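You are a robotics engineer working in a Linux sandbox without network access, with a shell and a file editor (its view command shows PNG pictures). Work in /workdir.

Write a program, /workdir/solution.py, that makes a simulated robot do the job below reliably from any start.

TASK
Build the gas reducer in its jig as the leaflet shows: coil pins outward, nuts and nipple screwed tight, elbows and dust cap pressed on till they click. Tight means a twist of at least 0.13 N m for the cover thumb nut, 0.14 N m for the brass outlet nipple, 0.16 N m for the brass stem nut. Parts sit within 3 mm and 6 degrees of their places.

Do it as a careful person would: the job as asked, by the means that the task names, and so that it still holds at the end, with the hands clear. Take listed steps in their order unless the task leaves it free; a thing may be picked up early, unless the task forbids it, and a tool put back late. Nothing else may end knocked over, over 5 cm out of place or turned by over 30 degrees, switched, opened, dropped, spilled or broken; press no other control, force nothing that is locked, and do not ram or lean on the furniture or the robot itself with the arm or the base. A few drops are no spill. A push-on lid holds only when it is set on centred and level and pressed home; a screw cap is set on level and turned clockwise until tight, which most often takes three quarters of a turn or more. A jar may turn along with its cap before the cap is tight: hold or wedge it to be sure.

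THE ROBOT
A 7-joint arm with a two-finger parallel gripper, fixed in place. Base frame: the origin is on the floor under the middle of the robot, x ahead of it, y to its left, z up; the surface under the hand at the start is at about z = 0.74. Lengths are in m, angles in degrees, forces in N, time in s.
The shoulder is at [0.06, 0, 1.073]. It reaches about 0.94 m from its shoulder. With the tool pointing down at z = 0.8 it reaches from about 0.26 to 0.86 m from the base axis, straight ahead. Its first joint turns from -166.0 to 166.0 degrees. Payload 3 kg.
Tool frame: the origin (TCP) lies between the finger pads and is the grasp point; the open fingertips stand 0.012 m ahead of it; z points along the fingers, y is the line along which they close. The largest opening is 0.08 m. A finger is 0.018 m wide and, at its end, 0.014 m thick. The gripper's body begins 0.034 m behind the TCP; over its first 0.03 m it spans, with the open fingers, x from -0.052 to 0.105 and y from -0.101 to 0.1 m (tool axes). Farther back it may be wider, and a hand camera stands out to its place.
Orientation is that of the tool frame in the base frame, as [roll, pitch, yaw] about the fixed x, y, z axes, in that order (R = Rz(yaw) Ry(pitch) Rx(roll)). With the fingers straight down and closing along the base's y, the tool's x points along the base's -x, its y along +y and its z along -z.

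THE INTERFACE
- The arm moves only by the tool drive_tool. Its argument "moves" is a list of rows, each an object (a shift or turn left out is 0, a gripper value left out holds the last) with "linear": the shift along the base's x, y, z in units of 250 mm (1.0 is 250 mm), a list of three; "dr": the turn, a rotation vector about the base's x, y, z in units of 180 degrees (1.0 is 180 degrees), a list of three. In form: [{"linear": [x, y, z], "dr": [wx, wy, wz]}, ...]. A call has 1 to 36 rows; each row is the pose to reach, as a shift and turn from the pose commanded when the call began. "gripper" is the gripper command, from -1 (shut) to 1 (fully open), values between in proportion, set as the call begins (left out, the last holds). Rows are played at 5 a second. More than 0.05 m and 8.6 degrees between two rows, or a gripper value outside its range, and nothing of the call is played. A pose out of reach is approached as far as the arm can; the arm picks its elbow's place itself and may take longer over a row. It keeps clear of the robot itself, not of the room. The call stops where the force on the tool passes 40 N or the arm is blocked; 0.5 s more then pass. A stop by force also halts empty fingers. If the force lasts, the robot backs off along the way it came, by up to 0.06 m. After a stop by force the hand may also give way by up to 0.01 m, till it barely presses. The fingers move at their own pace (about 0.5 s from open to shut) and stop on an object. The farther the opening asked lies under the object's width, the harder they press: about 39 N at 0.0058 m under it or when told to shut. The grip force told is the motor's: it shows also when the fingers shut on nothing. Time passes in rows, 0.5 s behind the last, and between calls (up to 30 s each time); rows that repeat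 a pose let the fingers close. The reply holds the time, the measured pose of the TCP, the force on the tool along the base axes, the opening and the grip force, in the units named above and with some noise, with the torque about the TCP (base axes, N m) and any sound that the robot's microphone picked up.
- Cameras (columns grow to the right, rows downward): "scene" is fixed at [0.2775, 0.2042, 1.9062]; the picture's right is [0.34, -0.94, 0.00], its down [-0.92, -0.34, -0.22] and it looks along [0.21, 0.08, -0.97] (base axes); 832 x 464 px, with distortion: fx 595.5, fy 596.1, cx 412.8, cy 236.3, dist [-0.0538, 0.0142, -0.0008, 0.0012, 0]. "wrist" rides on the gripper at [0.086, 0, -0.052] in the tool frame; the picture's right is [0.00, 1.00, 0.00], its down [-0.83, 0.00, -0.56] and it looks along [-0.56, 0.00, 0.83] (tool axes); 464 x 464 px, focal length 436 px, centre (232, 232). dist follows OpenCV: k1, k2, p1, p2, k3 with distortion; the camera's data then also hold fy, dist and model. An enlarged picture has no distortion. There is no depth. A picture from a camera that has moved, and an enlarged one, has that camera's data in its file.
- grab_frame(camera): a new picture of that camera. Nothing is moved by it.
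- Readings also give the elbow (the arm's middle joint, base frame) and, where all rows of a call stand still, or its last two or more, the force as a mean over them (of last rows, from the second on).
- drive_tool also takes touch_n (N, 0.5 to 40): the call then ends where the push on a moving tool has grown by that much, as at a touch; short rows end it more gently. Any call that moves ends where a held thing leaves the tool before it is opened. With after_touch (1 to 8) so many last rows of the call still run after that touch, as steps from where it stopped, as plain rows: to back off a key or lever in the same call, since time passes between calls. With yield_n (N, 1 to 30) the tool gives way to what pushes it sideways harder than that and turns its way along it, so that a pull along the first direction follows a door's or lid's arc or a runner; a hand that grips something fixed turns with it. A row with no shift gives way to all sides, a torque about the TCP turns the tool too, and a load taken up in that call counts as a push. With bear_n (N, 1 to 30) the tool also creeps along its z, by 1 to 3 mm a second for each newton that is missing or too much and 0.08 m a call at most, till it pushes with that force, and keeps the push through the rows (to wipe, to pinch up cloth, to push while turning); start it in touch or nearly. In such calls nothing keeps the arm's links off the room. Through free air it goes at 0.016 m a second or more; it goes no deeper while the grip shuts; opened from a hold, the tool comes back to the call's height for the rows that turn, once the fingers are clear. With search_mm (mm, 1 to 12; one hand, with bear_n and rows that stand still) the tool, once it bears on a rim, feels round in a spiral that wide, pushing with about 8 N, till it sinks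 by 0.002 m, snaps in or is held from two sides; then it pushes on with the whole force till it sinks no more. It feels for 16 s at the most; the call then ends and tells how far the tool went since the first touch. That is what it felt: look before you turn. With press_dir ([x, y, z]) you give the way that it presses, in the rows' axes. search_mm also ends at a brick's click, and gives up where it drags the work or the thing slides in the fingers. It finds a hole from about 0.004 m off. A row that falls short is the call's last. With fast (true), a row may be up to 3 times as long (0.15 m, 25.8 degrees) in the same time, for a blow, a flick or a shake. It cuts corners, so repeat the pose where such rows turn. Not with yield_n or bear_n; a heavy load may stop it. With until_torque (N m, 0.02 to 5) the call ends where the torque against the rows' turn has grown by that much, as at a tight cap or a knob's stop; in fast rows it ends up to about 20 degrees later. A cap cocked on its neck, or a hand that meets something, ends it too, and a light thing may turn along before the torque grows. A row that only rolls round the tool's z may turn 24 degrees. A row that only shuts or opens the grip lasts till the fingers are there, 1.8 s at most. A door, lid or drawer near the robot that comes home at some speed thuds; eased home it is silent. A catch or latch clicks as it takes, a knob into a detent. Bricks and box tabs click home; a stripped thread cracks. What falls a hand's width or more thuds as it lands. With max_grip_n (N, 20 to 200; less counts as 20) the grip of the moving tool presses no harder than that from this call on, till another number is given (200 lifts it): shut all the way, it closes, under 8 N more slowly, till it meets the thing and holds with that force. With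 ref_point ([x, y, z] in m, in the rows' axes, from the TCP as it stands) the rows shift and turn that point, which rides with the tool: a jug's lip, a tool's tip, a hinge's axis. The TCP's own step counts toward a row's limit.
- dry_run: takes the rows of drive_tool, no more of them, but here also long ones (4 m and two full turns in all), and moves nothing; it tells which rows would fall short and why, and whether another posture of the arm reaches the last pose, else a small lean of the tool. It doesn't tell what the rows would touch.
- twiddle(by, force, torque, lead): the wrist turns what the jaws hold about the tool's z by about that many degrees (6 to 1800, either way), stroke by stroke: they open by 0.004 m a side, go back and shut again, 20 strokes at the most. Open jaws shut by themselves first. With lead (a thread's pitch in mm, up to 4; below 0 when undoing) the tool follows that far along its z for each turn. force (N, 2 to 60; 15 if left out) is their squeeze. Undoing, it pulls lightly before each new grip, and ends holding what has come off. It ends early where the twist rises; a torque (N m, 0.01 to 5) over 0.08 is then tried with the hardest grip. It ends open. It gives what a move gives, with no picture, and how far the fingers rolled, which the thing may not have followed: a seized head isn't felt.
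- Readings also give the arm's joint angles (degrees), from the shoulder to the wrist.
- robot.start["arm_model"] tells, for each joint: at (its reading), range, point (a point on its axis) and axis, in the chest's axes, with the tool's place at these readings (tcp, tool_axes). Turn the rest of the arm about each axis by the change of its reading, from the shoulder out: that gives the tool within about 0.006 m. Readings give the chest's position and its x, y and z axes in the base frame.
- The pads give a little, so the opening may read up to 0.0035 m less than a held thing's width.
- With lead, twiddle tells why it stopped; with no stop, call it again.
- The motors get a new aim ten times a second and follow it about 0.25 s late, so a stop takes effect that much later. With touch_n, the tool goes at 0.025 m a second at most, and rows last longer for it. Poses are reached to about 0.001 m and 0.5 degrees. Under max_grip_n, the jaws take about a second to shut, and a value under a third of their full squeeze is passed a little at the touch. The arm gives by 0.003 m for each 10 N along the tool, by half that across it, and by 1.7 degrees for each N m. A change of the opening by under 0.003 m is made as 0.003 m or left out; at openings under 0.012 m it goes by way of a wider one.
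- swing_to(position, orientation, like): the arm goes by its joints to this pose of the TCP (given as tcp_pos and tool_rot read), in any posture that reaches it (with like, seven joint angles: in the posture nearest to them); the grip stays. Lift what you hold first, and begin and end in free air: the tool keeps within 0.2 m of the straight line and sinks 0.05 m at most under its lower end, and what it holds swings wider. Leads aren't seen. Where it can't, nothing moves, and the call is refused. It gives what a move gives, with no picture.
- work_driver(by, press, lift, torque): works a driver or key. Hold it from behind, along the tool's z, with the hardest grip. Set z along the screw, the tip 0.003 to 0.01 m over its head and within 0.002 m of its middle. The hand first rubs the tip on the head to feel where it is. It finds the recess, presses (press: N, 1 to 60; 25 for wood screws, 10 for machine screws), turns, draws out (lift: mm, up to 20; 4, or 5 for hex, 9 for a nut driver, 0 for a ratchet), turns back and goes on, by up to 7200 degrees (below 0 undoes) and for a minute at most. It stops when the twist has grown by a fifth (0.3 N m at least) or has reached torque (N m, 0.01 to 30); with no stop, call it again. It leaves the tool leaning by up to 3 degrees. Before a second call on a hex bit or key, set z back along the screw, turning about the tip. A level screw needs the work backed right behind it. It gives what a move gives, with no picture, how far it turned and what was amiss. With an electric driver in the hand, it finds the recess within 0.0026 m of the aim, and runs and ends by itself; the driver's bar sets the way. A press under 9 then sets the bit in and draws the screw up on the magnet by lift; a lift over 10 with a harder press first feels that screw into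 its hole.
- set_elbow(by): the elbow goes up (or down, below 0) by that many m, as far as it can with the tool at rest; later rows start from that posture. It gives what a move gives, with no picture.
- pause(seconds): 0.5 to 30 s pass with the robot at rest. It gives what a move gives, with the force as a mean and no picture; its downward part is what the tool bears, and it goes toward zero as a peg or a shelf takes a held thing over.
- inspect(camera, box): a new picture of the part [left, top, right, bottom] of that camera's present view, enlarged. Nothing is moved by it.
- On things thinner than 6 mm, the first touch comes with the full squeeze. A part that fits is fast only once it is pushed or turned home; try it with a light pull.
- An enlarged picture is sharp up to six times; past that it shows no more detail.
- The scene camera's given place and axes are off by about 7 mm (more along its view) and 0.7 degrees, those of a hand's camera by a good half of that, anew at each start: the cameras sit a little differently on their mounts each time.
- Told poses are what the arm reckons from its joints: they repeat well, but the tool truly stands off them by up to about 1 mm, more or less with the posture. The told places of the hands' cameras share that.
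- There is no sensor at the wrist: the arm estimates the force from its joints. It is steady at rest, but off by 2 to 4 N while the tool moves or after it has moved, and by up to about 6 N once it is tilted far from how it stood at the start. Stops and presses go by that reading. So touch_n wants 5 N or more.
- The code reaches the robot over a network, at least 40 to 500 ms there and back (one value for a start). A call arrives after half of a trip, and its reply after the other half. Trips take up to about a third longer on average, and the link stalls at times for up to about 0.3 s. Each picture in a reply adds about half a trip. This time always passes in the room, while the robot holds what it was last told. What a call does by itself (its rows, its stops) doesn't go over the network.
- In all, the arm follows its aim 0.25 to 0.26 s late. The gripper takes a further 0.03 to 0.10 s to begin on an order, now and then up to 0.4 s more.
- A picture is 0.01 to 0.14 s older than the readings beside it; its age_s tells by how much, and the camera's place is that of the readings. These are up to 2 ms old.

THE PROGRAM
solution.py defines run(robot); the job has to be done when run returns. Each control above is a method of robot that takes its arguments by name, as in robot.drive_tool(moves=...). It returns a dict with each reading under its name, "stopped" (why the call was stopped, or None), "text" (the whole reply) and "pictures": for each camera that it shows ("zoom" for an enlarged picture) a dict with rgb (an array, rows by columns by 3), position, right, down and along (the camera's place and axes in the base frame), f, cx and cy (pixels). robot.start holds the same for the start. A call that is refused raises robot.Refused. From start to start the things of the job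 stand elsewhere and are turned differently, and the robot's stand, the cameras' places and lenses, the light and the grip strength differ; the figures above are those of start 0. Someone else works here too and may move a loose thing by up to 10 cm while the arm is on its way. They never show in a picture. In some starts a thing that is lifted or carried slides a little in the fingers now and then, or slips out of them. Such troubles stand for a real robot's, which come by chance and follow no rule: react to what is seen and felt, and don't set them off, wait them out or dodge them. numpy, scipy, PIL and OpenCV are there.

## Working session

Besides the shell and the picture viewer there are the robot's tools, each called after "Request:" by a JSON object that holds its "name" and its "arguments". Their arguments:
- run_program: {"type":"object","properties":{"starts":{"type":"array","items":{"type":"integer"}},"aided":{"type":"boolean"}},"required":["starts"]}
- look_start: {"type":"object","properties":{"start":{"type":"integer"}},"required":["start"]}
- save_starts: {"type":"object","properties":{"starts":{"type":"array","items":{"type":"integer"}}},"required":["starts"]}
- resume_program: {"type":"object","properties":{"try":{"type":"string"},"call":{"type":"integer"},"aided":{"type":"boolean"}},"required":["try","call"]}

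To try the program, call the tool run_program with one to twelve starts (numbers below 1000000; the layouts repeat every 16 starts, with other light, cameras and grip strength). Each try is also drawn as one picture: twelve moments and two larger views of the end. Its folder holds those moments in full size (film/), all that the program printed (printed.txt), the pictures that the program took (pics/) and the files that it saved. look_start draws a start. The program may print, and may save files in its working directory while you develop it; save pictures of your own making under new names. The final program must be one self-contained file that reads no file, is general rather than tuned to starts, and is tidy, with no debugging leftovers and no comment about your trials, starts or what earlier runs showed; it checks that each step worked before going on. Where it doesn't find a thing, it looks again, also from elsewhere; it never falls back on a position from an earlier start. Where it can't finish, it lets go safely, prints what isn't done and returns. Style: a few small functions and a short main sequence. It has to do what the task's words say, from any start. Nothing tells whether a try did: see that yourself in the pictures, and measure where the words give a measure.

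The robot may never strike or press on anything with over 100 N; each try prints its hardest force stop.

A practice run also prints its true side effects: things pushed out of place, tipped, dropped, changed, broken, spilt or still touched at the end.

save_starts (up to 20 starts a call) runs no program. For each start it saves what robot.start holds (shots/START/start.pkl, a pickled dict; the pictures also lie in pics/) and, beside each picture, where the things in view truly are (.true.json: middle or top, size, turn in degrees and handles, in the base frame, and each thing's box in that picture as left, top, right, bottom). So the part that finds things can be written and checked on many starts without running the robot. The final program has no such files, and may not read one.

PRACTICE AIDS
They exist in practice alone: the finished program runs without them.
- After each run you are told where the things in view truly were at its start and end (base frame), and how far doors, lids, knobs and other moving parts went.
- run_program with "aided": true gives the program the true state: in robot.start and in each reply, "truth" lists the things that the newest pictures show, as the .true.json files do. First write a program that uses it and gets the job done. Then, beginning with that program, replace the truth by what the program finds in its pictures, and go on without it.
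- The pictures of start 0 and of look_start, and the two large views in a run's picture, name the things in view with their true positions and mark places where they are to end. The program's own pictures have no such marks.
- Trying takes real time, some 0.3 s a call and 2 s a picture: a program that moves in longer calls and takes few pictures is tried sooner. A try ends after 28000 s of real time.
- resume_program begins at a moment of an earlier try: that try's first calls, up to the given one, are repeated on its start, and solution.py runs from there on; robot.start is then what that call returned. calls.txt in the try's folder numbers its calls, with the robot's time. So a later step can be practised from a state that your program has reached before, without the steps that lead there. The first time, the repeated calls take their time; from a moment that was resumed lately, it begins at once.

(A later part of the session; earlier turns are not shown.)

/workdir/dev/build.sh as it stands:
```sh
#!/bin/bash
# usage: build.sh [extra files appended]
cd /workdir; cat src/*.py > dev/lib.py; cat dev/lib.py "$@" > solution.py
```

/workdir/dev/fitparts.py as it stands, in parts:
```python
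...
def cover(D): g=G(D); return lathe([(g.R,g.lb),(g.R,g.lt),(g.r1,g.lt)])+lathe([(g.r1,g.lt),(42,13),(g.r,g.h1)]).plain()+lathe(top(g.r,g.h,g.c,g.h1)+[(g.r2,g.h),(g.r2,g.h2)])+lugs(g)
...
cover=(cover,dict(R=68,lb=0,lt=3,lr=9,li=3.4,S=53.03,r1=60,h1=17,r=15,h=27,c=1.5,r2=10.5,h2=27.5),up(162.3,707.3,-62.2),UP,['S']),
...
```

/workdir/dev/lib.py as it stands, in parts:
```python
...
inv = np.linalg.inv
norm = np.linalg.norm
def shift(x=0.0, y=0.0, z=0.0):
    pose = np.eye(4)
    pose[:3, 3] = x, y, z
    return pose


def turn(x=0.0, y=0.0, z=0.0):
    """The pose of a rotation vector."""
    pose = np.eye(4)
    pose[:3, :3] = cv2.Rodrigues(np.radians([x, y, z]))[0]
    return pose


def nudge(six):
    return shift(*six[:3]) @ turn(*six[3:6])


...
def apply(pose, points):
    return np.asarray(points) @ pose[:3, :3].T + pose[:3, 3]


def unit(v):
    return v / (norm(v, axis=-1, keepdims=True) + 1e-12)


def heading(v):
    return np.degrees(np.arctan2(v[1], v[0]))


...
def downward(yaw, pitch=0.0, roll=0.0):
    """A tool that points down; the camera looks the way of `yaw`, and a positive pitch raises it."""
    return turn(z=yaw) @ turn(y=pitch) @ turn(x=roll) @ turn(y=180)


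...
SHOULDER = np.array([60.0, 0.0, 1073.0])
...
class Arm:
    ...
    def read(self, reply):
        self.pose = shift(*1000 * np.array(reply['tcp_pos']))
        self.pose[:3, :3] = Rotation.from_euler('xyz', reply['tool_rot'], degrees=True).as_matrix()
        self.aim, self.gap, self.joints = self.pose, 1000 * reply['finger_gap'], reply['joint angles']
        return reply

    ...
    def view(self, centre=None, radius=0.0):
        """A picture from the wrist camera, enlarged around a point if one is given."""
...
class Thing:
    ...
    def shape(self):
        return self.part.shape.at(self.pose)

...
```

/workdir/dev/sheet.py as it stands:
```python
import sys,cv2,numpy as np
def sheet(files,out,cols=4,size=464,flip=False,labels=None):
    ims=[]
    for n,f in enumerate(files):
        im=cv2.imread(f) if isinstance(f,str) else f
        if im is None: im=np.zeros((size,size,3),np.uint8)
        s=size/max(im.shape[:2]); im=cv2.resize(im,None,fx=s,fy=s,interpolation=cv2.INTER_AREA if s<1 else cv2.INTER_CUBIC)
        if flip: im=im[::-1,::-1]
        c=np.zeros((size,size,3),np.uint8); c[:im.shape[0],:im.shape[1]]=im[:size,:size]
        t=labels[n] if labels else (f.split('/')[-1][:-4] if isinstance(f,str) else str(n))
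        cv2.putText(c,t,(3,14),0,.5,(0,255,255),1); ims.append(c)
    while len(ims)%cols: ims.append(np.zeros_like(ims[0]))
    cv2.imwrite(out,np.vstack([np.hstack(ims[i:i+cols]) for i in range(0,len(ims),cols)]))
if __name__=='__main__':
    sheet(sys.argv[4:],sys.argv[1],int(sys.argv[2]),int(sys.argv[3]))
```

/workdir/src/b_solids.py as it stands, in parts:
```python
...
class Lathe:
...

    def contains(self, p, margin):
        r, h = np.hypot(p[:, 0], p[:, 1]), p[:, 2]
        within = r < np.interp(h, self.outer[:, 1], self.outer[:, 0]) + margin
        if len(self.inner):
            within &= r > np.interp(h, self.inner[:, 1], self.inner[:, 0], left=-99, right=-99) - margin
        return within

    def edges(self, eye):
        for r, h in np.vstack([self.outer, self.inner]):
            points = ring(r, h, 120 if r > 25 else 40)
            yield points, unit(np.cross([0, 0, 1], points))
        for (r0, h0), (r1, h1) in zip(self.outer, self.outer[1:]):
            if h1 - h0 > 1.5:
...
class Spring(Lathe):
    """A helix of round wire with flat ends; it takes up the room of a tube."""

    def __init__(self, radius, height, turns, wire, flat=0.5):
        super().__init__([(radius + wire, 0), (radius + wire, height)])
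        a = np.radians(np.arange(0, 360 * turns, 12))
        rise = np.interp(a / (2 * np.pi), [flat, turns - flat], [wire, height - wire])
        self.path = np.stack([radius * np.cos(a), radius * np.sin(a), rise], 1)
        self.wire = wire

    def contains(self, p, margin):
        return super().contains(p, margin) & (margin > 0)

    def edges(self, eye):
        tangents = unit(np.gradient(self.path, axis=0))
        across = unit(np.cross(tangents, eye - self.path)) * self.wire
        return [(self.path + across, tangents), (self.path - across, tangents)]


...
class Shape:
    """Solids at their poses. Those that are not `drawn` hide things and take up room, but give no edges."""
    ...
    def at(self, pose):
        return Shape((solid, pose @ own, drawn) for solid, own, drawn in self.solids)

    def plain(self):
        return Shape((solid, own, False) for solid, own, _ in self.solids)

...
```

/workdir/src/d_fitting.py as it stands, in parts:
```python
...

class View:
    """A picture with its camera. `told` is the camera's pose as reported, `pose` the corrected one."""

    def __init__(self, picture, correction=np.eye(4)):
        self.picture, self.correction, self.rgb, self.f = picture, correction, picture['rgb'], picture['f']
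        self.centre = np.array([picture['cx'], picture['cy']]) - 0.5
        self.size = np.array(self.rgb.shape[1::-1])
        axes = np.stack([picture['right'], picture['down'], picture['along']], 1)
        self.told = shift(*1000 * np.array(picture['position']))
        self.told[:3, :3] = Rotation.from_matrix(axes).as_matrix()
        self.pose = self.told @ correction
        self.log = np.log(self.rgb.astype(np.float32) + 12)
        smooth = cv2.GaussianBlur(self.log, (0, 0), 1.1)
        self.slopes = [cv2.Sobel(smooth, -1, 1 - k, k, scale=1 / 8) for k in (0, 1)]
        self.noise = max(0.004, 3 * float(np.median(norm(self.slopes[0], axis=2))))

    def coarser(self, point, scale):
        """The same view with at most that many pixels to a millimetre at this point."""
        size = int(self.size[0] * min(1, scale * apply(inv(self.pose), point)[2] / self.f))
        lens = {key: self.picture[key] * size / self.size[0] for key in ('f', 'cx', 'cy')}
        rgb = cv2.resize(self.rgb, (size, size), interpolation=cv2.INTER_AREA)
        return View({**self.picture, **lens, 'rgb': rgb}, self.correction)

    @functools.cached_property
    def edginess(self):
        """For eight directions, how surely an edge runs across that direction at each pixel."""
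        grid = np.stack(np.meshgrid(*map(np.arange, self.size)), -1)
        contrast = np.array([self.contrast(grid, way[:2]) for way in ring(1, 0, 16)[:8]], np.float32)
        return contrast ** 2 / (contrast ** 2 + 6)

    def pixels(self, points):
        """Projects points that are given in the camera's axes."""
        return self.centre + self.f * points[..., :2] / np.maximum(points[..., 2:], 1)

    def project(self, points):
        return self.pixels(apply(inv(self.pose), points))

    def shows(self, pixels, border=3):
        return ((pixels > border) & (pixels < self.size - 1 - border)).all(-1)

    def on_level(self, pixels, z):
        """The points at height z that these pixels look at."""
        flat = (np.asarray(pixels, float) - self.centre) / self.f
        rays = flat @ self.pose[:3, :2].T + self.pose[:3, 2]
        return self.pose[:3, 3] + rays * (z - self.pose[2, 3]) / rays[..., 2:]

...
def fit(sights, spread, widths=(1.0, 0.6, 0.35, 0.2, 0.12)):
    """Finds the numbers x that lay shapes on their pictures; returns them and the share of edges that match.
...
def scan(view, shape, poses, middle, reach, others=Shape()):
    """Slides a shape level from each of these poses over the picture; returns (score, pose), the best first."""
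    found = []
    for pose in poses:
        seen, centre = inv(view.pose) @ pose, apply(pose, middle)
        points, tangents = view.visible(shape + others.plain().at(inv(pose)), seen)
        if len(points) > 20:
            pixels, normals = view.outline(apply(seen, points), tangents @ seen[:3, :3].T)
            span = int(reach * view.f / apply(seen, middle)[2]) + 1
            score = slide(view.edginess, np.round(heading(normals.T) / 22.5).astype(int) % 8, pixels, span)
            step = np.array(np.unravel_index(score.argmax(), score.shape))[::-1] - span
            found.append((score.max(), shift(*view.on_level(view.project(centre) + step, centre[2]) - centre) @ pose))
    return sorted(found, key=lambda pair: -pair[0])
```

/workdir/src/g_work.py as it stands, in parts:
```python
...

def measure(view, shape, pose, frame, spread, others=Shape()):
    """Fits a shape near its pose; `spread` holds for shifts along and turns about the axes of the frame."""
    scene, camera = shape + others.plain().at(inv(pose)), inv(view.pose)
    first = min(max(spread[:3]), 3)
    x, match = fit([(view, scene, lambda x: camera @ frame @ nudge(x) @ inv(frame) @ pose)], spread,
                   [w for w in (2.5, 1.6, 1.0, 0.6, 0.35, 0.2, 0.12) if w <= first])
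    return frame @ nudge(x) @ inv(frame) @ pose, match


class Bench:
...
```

View /workdir/pics/sw2.png

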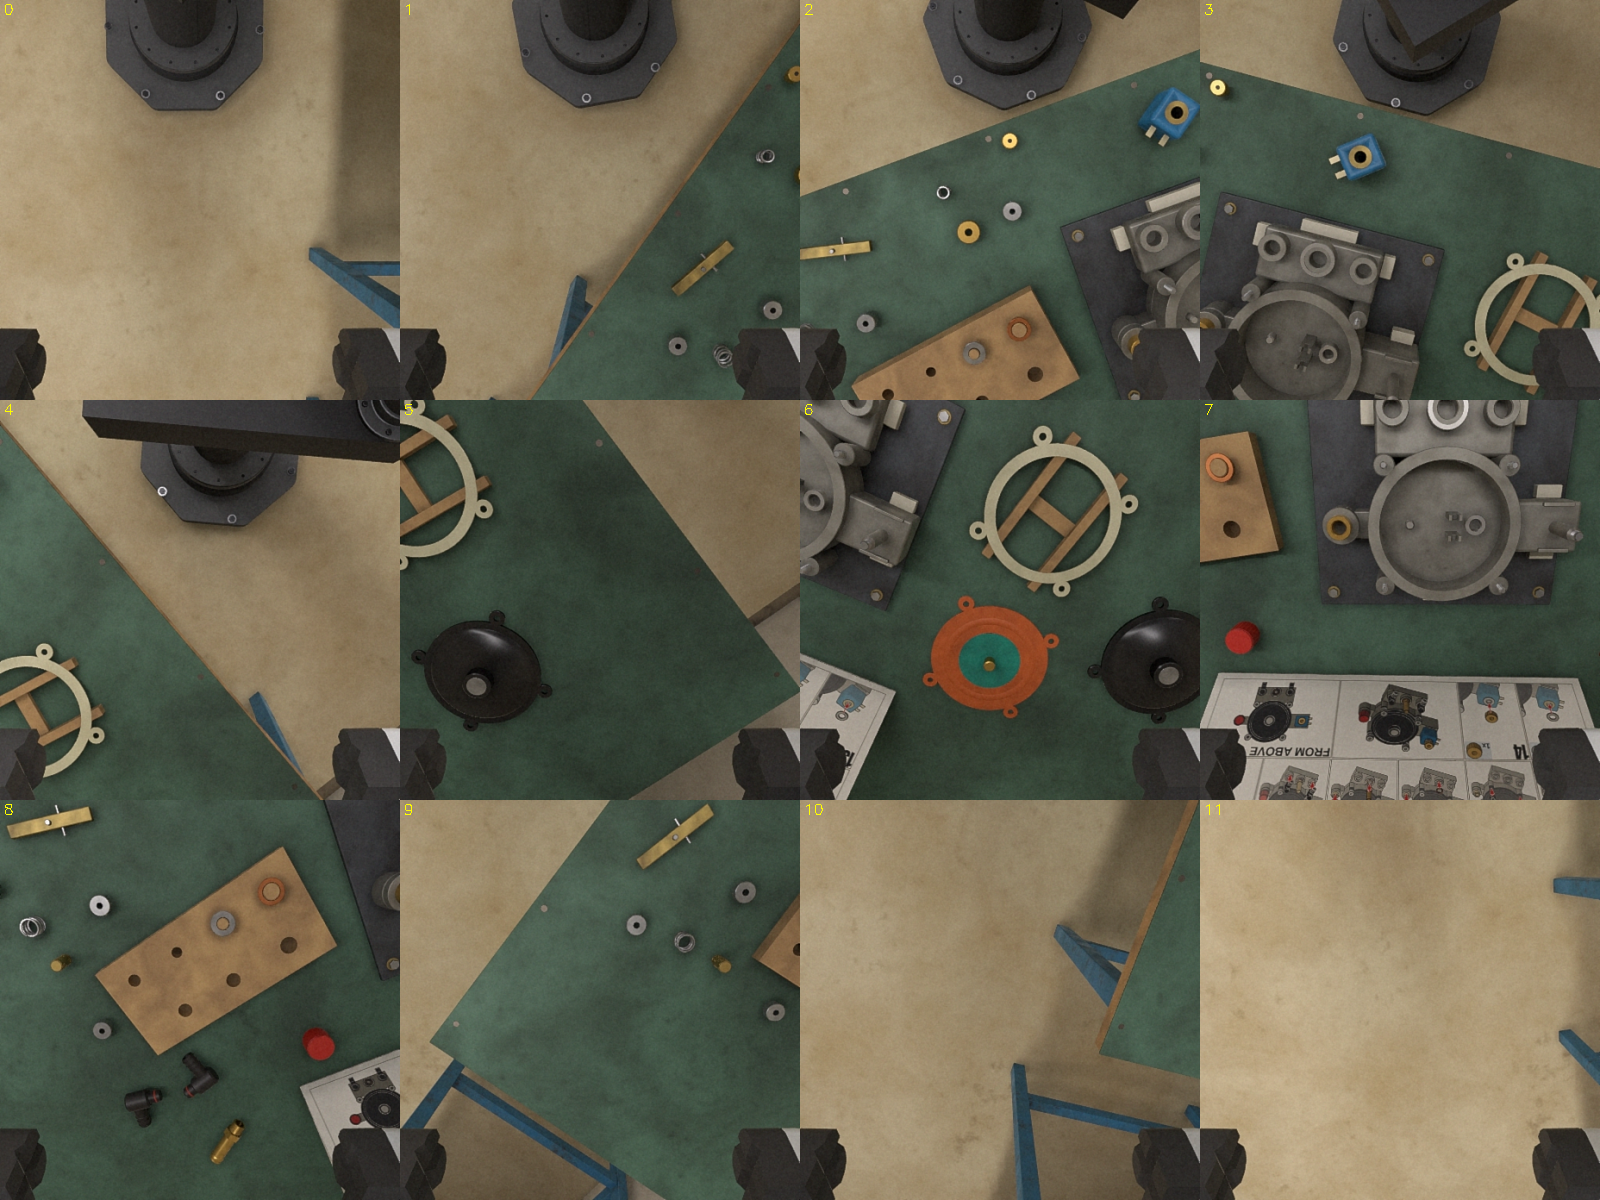

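```bash
cd /workdir && cat > /tmp/q.py <<'E'
import pickle,json,numpy as np
for s in range(16):
    d=pickle.load(open(f'shots/{s}/start.pkl','rb')); t=json.load(open(f'shots/{s}/pics/000_scene.true.json'))['things']
    az=[np.degrees(np.arctan2(x['centre'][1],x['centre'][0]-.06)) for x in t]; r=[np.hypot(x['centre'][1],x['centre'][0]-.06) for x in t]
    p=d['tcp_pos']; print(s,p,round(np.degrees(np.arctan2(p[1],p[0]-.06))),'az',round(min(az)),round(max(az)),'r',round(min(r),2),round(max(r),2),min(x['foot_top_z'][0] for x in t),d['chest position'],d['joint angles'][6])
print(d.keys())
E
python /tmp/q.py; python dev/sheet.py pics/sc.png 4 416 $(for i in $(seq 0 15); do echo shots/$i/pics/000_scene.png; done); python - <<'E'
import cv2,numpy as np
ims=[cv2.resize(cv2.imread(f'/workdir/shots/{i}/pics/000_scene.png'),(416,232),interpolation=cv2.INTER_AREA) for i in range(16)]
cv2.imwrite('/workdir/pics/sc.png',np.vstack([np.hstack(ims[i:i+4]) for i in range(0,16,4)]))
E
```

```text
0 [0.2175, 0.3262, 1.022] 64 az -4 82 r 0.4 0.86 0.737 [0.0001, -0.0001, 1.0729] 63.7
1 [0.4932, -0.1552, 1.0569] -20 az -11 87 r 0.31 0.73 0.737 [-0.0001, -0.0001, 1.073] -12.4
2 [0.5262, 0.0733, 1.0886] 9 az -1 85 r 0.34 0.78 0.737 [-0.0, 0.0001, 1.0729] 8.6
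3 [0.1827, 0.4118, 1.0206] 73 az 2 89 r 0.35 0.75 0.737 [-0.0, 0.0, 1.073] 73.4
4 [0.3442, 0.4418, 1.0831] 57 az -11 79 r 0.5 0.86 0.735 [0.0001, 0.0001, 1.0731] 57.3
5 [0.3067, 0.4683, 1.1038] 62 az 4 82 r 0.37 0.84 0.737 [-0.0, -0.0001, 1.0729] 62.0
6 [0.3515, 0.3343, 1.0615] 49 az 3 77 r 0.4 0.8 0.737 [0.0, -0.0, 1.073] 48.9
7 [0.2424, -0.3911, 1.0538] -65 az -45 39 r 0.32 0.7 0.729 [0.0, 0.0001, 1.0732] -64.5
8 [0.4225, 0.2386, 1.011] 33 az -16 79 r 0.36 0.84 0.737 [-0.0002, 0.0, 1.0729] 33.4
9 [0.1699, 0.337, 1.0256] 72 az -6 89 r 0.35 0.75 0.736 [0.0, 0.0001, 1.0731] 71.3
10 [0.3703, 0.1697, 1.0359] 29 az 12 84 r 0.39 0.83 0.737 [-0.0001, -0.0001, 1.0732] 27.6
11 [0.4097, 0.2803, 0.9944] 39 az 2 91 r 0.3 0.81 0.737 [-0.0002, 0.0001, 1.073] 38.7
12 [0.1317, 0.3585, 1.0961] 79 az 0 89 r 0.35 0.85 0.737 [0.0001, -0.0, 1.073] 78.0
13 [0.3761, 0.3067, 1.045] 44 az -1 82 r 0.4 0.71 0.737 [-0.0, 0.0, 1.0731] 44.1
14 [0.3744, 0.3072, 1.0046] 44 az -16 83 r 0.37 0.84 0.737 [-0.0001, -0.0002, 1.073] 44.2
15 [0.4086, 0.2978, 0.9946] 41 az -5 88 r 0.32 0.72 0.737 [0.0, 0.0, 1.0731] 40.4
dict_keys(['stopped', 'text', 'time', 'tcp_pos', 'tool_rot', 'contact_force', 'wrist_torque', 'finger_gap', 'gripper_force', 'joint angles', 'elbow', 'chest position', 'chest axes', 'pictures', 'arm_model'])
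```

View /workdir/pics/sc.png

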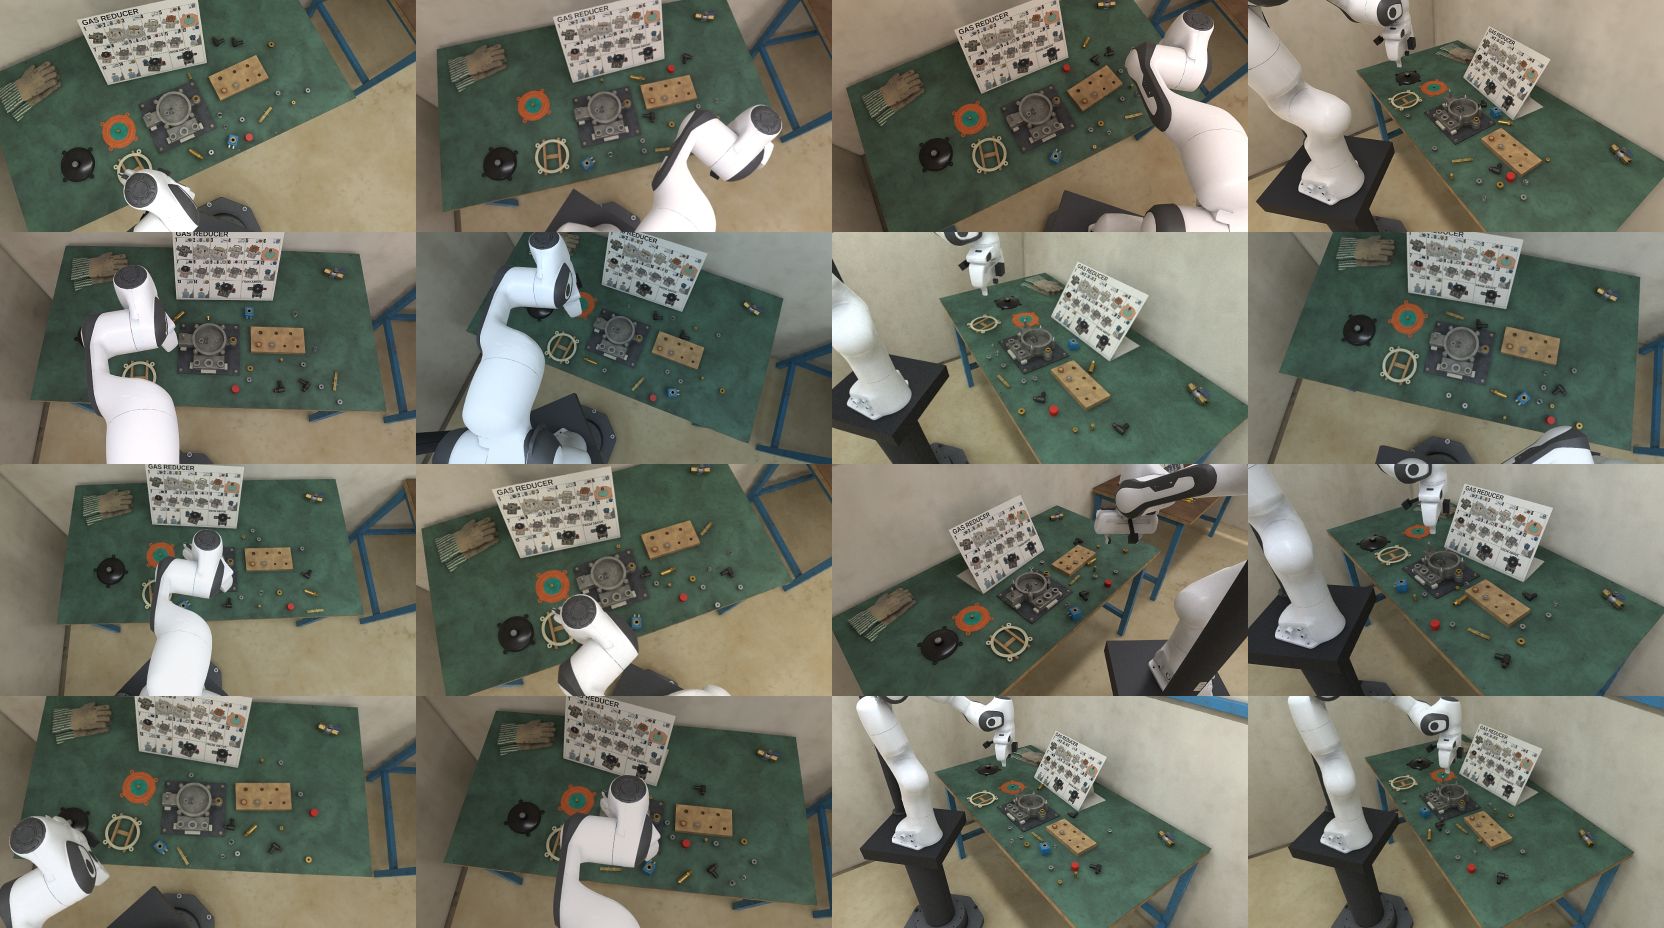

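```bash
cd /workdir && python - <<'E'
import re
p='src/b_solids.py'; s=open(p).read()
s=s.replace('''    """A helix of round wire with flat ends; it takes up the room of a tube."""''','''    """A helix of round wire with flat ends."""''')
s=s.replace('''        a = np.radians(np.arange(0, 360 * turns, 12))
        rise''','''        a = np.radians(np.arange(0, 360 * turns, 4))
        rise''')
s=s.replace('''    def contains(self, p, margin):
        return super().contains(p, margin) & (margin > 0)

    def edges(self, eye):
        tangents = unit(np.gradient(self.path, axis=0))
        across = unit(np.cross(tangents, eye - self.path)) * self.wire
        return [(self.path + across, tangents), (self.path - across, tangents)]
''','''    def contains(self, p, margin):
        return np.zeros(len(p), bool)

    def edges(self, eye):
        path = self.path[::3]
        tangents = unit(np.gradient(path, axis=0))
        across = unit(np.cross(tangents, eye - path)) * self.wire
        return [(path + across, tangents), (path - across, tangents)]

    def skin(self, step):
        return np.vstack([self.path + side * self.wire * way for way in np.eye(3) for side in (-1, 1)])
''')
open(p,'w').write(s)

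p='src/d_fitting.py'; s=open(p).read()
s=s.replace('''    def coarser(self, point, scale):
        """The same view with at most that many pixels to a millimetre at this point."""
        size = int(self.size[0] * min(1, scale * apply(inv(self.pose), point)[2] / self.f))
''','''    def scale(self, point):
        """Pixels to a millimetre at that point."""
        return self.f / apply(inv(self.pose), point)[2]

    def coarser(self, size):
''')
s=s.replace('''    @functools.cached_property
    def edginess(self):
        """For eight directions, how surely an edge runs across that direction at each pixel."""
        grid = np.stack(np.meshgrid(*map(np.arange, self.size)), -1)
        contrast = np.array([self.contrast(grid, way[:2])''','''    @functools.cached_property
    def grid(self):
        return np.stack(np.meshgrid(*map(np.arange, self.size)), -1)

    @functools.cached_property
    def tint(self):
        """Red and blue against green at each pixel; shadows do not show in it."""
        log = np.log(cv2.GaussianBlur(self.rgb.astype(np.float32), (0, 0), 0.7) + 6)
        return log[..., ::2] - log[..., 1:2]

    @functools.cached_property
    def edginess(self):
        """For eight directions, how surely an edge runs across that direction at each pixel."""
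        contrast = np.array([self.contrast(self.grid, way[:2])''')
s=s.replace('''    def on_level(self''','''    def cover(self, points, grow=0):
        """The mask of the pixels on which these surface points fall, grown by so many pixels."""
        mask, pixels = np.zeros(self.rgb.shape[:2], np.uint8), self.project(points)
        columns, rows = np.round(pixels[self.shows(pixels, -0.5)]).astype(int).T
        mask[rows, columns] = 1
        return grown(grown(mask, grow + 1), -1)

    def on_level(self''')
s=s.replace('''class View:''','''def grown(mask, by):
    """A mask grown by so many pixels, or shrunk if the number is negative."""
    disc = cv2.getStructuringElement(cv2.MORPH_ELLIPSE, (2 * int(abs(by)) + 1,) * 2)
    return (cv2.dilate if by > 0 else cv2.erode)(mask.astype(np.uint8), disc) > 0


class View:''')
s=s.replace("        self.log = np.log(self.rgb.astype(np.float32) + 12)\n        smooth = cv2.GaussianBlur(self.log, (0, 0), 1.1)","        smooth = cv2.GaussianBlur(np.log(self.rgb.astype(np.float32) + 12), (0, 0), 1.1)")
s=s.replace("span = int(reach * view.f / apply(seen, middle)[2]) + 1","span = int(reach * view.scale(centre)) + 1")
s+='''

def measure(view, shape, pose, frame, spread, others=Shape()):
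    """Fits a shape near its pose; `spread` holds for shifts along and turns about the axes of the frame."""
    scene, camera = shape + others.plain().at(inv(pose)), inv(view.pose)
    widths = [w for w in (2.5, 1.6, 1.0, 0.6, 0.35, 0.2, 0.12) if w <= max(spread[:3])]
    x, match = fit([(view, scene, lambda x: camera @ frame @ nudge(x) @ inv(frame) @ pose)], spread, widths)
    return frame @ nudge(x) @ inv(frame) @ pose, match
'''
open(p,'w').write(s)
E
mv src/g_work.py dev/old_work.py
cat > src/g_seeing.py <<'E'


# ---------------------------------------------------------------- finding things

CELL = 4
CHART = (600, 600)


def chart_cells(points):
    """Where points lie on a chart, which is a coarse map of the bench."""
    return tuple(np.moveaxis(np.clip(np.round((points[..., :2] + 1200) / CELL).astype(int), 0, 599), -1, 0))


def polar(radius, bearing):
    return apply(shift(*SHOULDER[:2]) @ turn(z=bearing), (radius, 0, 0))


def overview(point):
    """A tool pose, high over everything, from which the camera looks down on a point of the bench."""
    out, radii = (point - SHOULDER)[:2], (250, 390, 660, 890)
    place = polar(np.interp(norm(out), radii, (330, 420, 580, 640)), heading(out))
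    return shift(*place[:2], 1060) @ downward(heading(out), np.interp(norm(out), radii, (35, 30, 15, 5)))


def best_rectangle(taken, length, width, open_side=False):
    """The pose of the rectangle on a chart that is most taken up inside and most bare all around."""
    found = []
    x, y = (np.indices((131, 131)) - 65) * CELL
    for yaw in range(0, 360 if open_side else 180, 2):
        u, v, _ = np.moveaxis(apply(turn(z=-yaw), np.stack([x, y, 0 * x], -1)), -1, 0)
        beyond = np.maximum(abs(u) - length / 2, abs(v) - width / 2)
        inside, rim = (beyond < 0) & (beyond > -25), (beyond >= 0) & (beyond < 12) & ((v < 0) | (not open_side))
        score = cv2.filter2D(taken, -1, inside / inside.sum() - rim / rim.sum())
        found.append((score.max(), yaw, np.array(np.unravel_index(score.argmax(), CHART)) * CELL - 1200))
    score, yaw, middle = max(found, key=lambda triple: triple[0])
    return shift(*middle) @ turn(z=yaw), score


class Bench:
    """What is known about the bench: its top, the fixtures, the parts, and other things that are in the way."""

    def __init__(self, arm):
        self.arm, self.level, self.green = arm, 740.0, np.array([-0.25, -0.16])
        self.bare, self.clutter = np.zeros(CHART, bool), np.zeros(CHART, bool)
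        self.fixtures, self.things = {}, []

    def top(self):
        """The chart of the whole top: the hull of what was seen bare."""
        chart, cells = np.zeros(CHART, np.uint8), cv2.findNonZero(np.uint8(grown(grown(self.bare, -3), 3)))
        return (chart if cells is None else cv2.fillConvexPoly(chart, cv2.convexHull(cells), 1)) > 0

    def busy(self, view):
        """The pixels that do not have the top's colour."""
        return norm(view.tint - self.green, axis=2) > 0.15

    def chart(self, view):
        greenish = view.tint[(view.tint < (-0.1, -0.02)).all(2)]
        if len(greenish) > 30000:
            self.green = np.median(greenish, axis=0)
        self.bare[chart_cells(view.on_level(view.grid[grown(~self.busy(view), -1)], self.level))] = True
E
cat > /tmp/q.py <<'E'
import sys,pickle,time; sys.path.insert(0,'/workdir/dev')
from tools import *
ims=[]
for s in (2,5,6,7):
    P=pickle.load(open(f'runs/012_start{s}/sweep.pkl','rb')); b=Bench(None); V=[View(p) for p in P]
    t0=time.time()
    for v in V: b.chart(v)
    taken=(b.top()&~b.bare).astype(np.float32); print(time.time()-t0)
    im=np.dstack([taken*255,b.top()*100+taken*155,taken*255]).astype(np.uint8)
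    for L,W,o in ((249,221,0),(220,110,0),(426,100,1)):
        t0=time.time(); p,sc=best_rectangle(taken,L,W,o); print(s,L,p[:2,3],heading(p[:3,0]),sc,time.time()-t0)
        c=apply(p,[(-L/2,-W/2,0),(L/2,-W/2,0),(L/2,W/2,0),(-L/2,W/2,0)]); cv2.polylines(im,[np.int32(chart_cells(c)).T[:,::-1].copy()],True,(0,0,255))
    ims.append(im[230:,50:][::-1,::-1].copy())
sheet(ims,'pics/a.png',2,800)
E
bash dev/build.sh; python /tmp/q.py
```

```text
0.18229007720947266
2 249 [412. 412.] 134.0 0.9037166 1.4405426979064941
2 220 [616. 220.] 144.0 0.7817635 1.457920789718628
2 426 [680. 620.] 134.0 0.96924233 2.915249824523926
0.15816092491149902
5 249 [448. 376.] 134.0 0.9327732 1.4488022327423096
5 220 [680. 208.] 134.0 0.6898116 1.4253675937652588
5 426 [668. 552.] -44.00000000000002 0.95308316 2.821155548095703
0.1466836929321289
6 249 [480. 412.] 134.0 0.9160304 1.4187397956848145
6 220 [712. 244.] 134.0 0.6881919 1.4097952842712402
6 426 [692. 588.] -41.99999999999999 0.88173157 2.766814708709717
0.15447330474853516
7 249 [576.  -8.] 90.0 0.8043237 1.4881763458251953
7 220 [ 664. -276.] 92.0 0.7262357 1.4891421794891357
7 426 [844.  60.] -90.00000000000001 0.8762379 3.0250375270843506
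```

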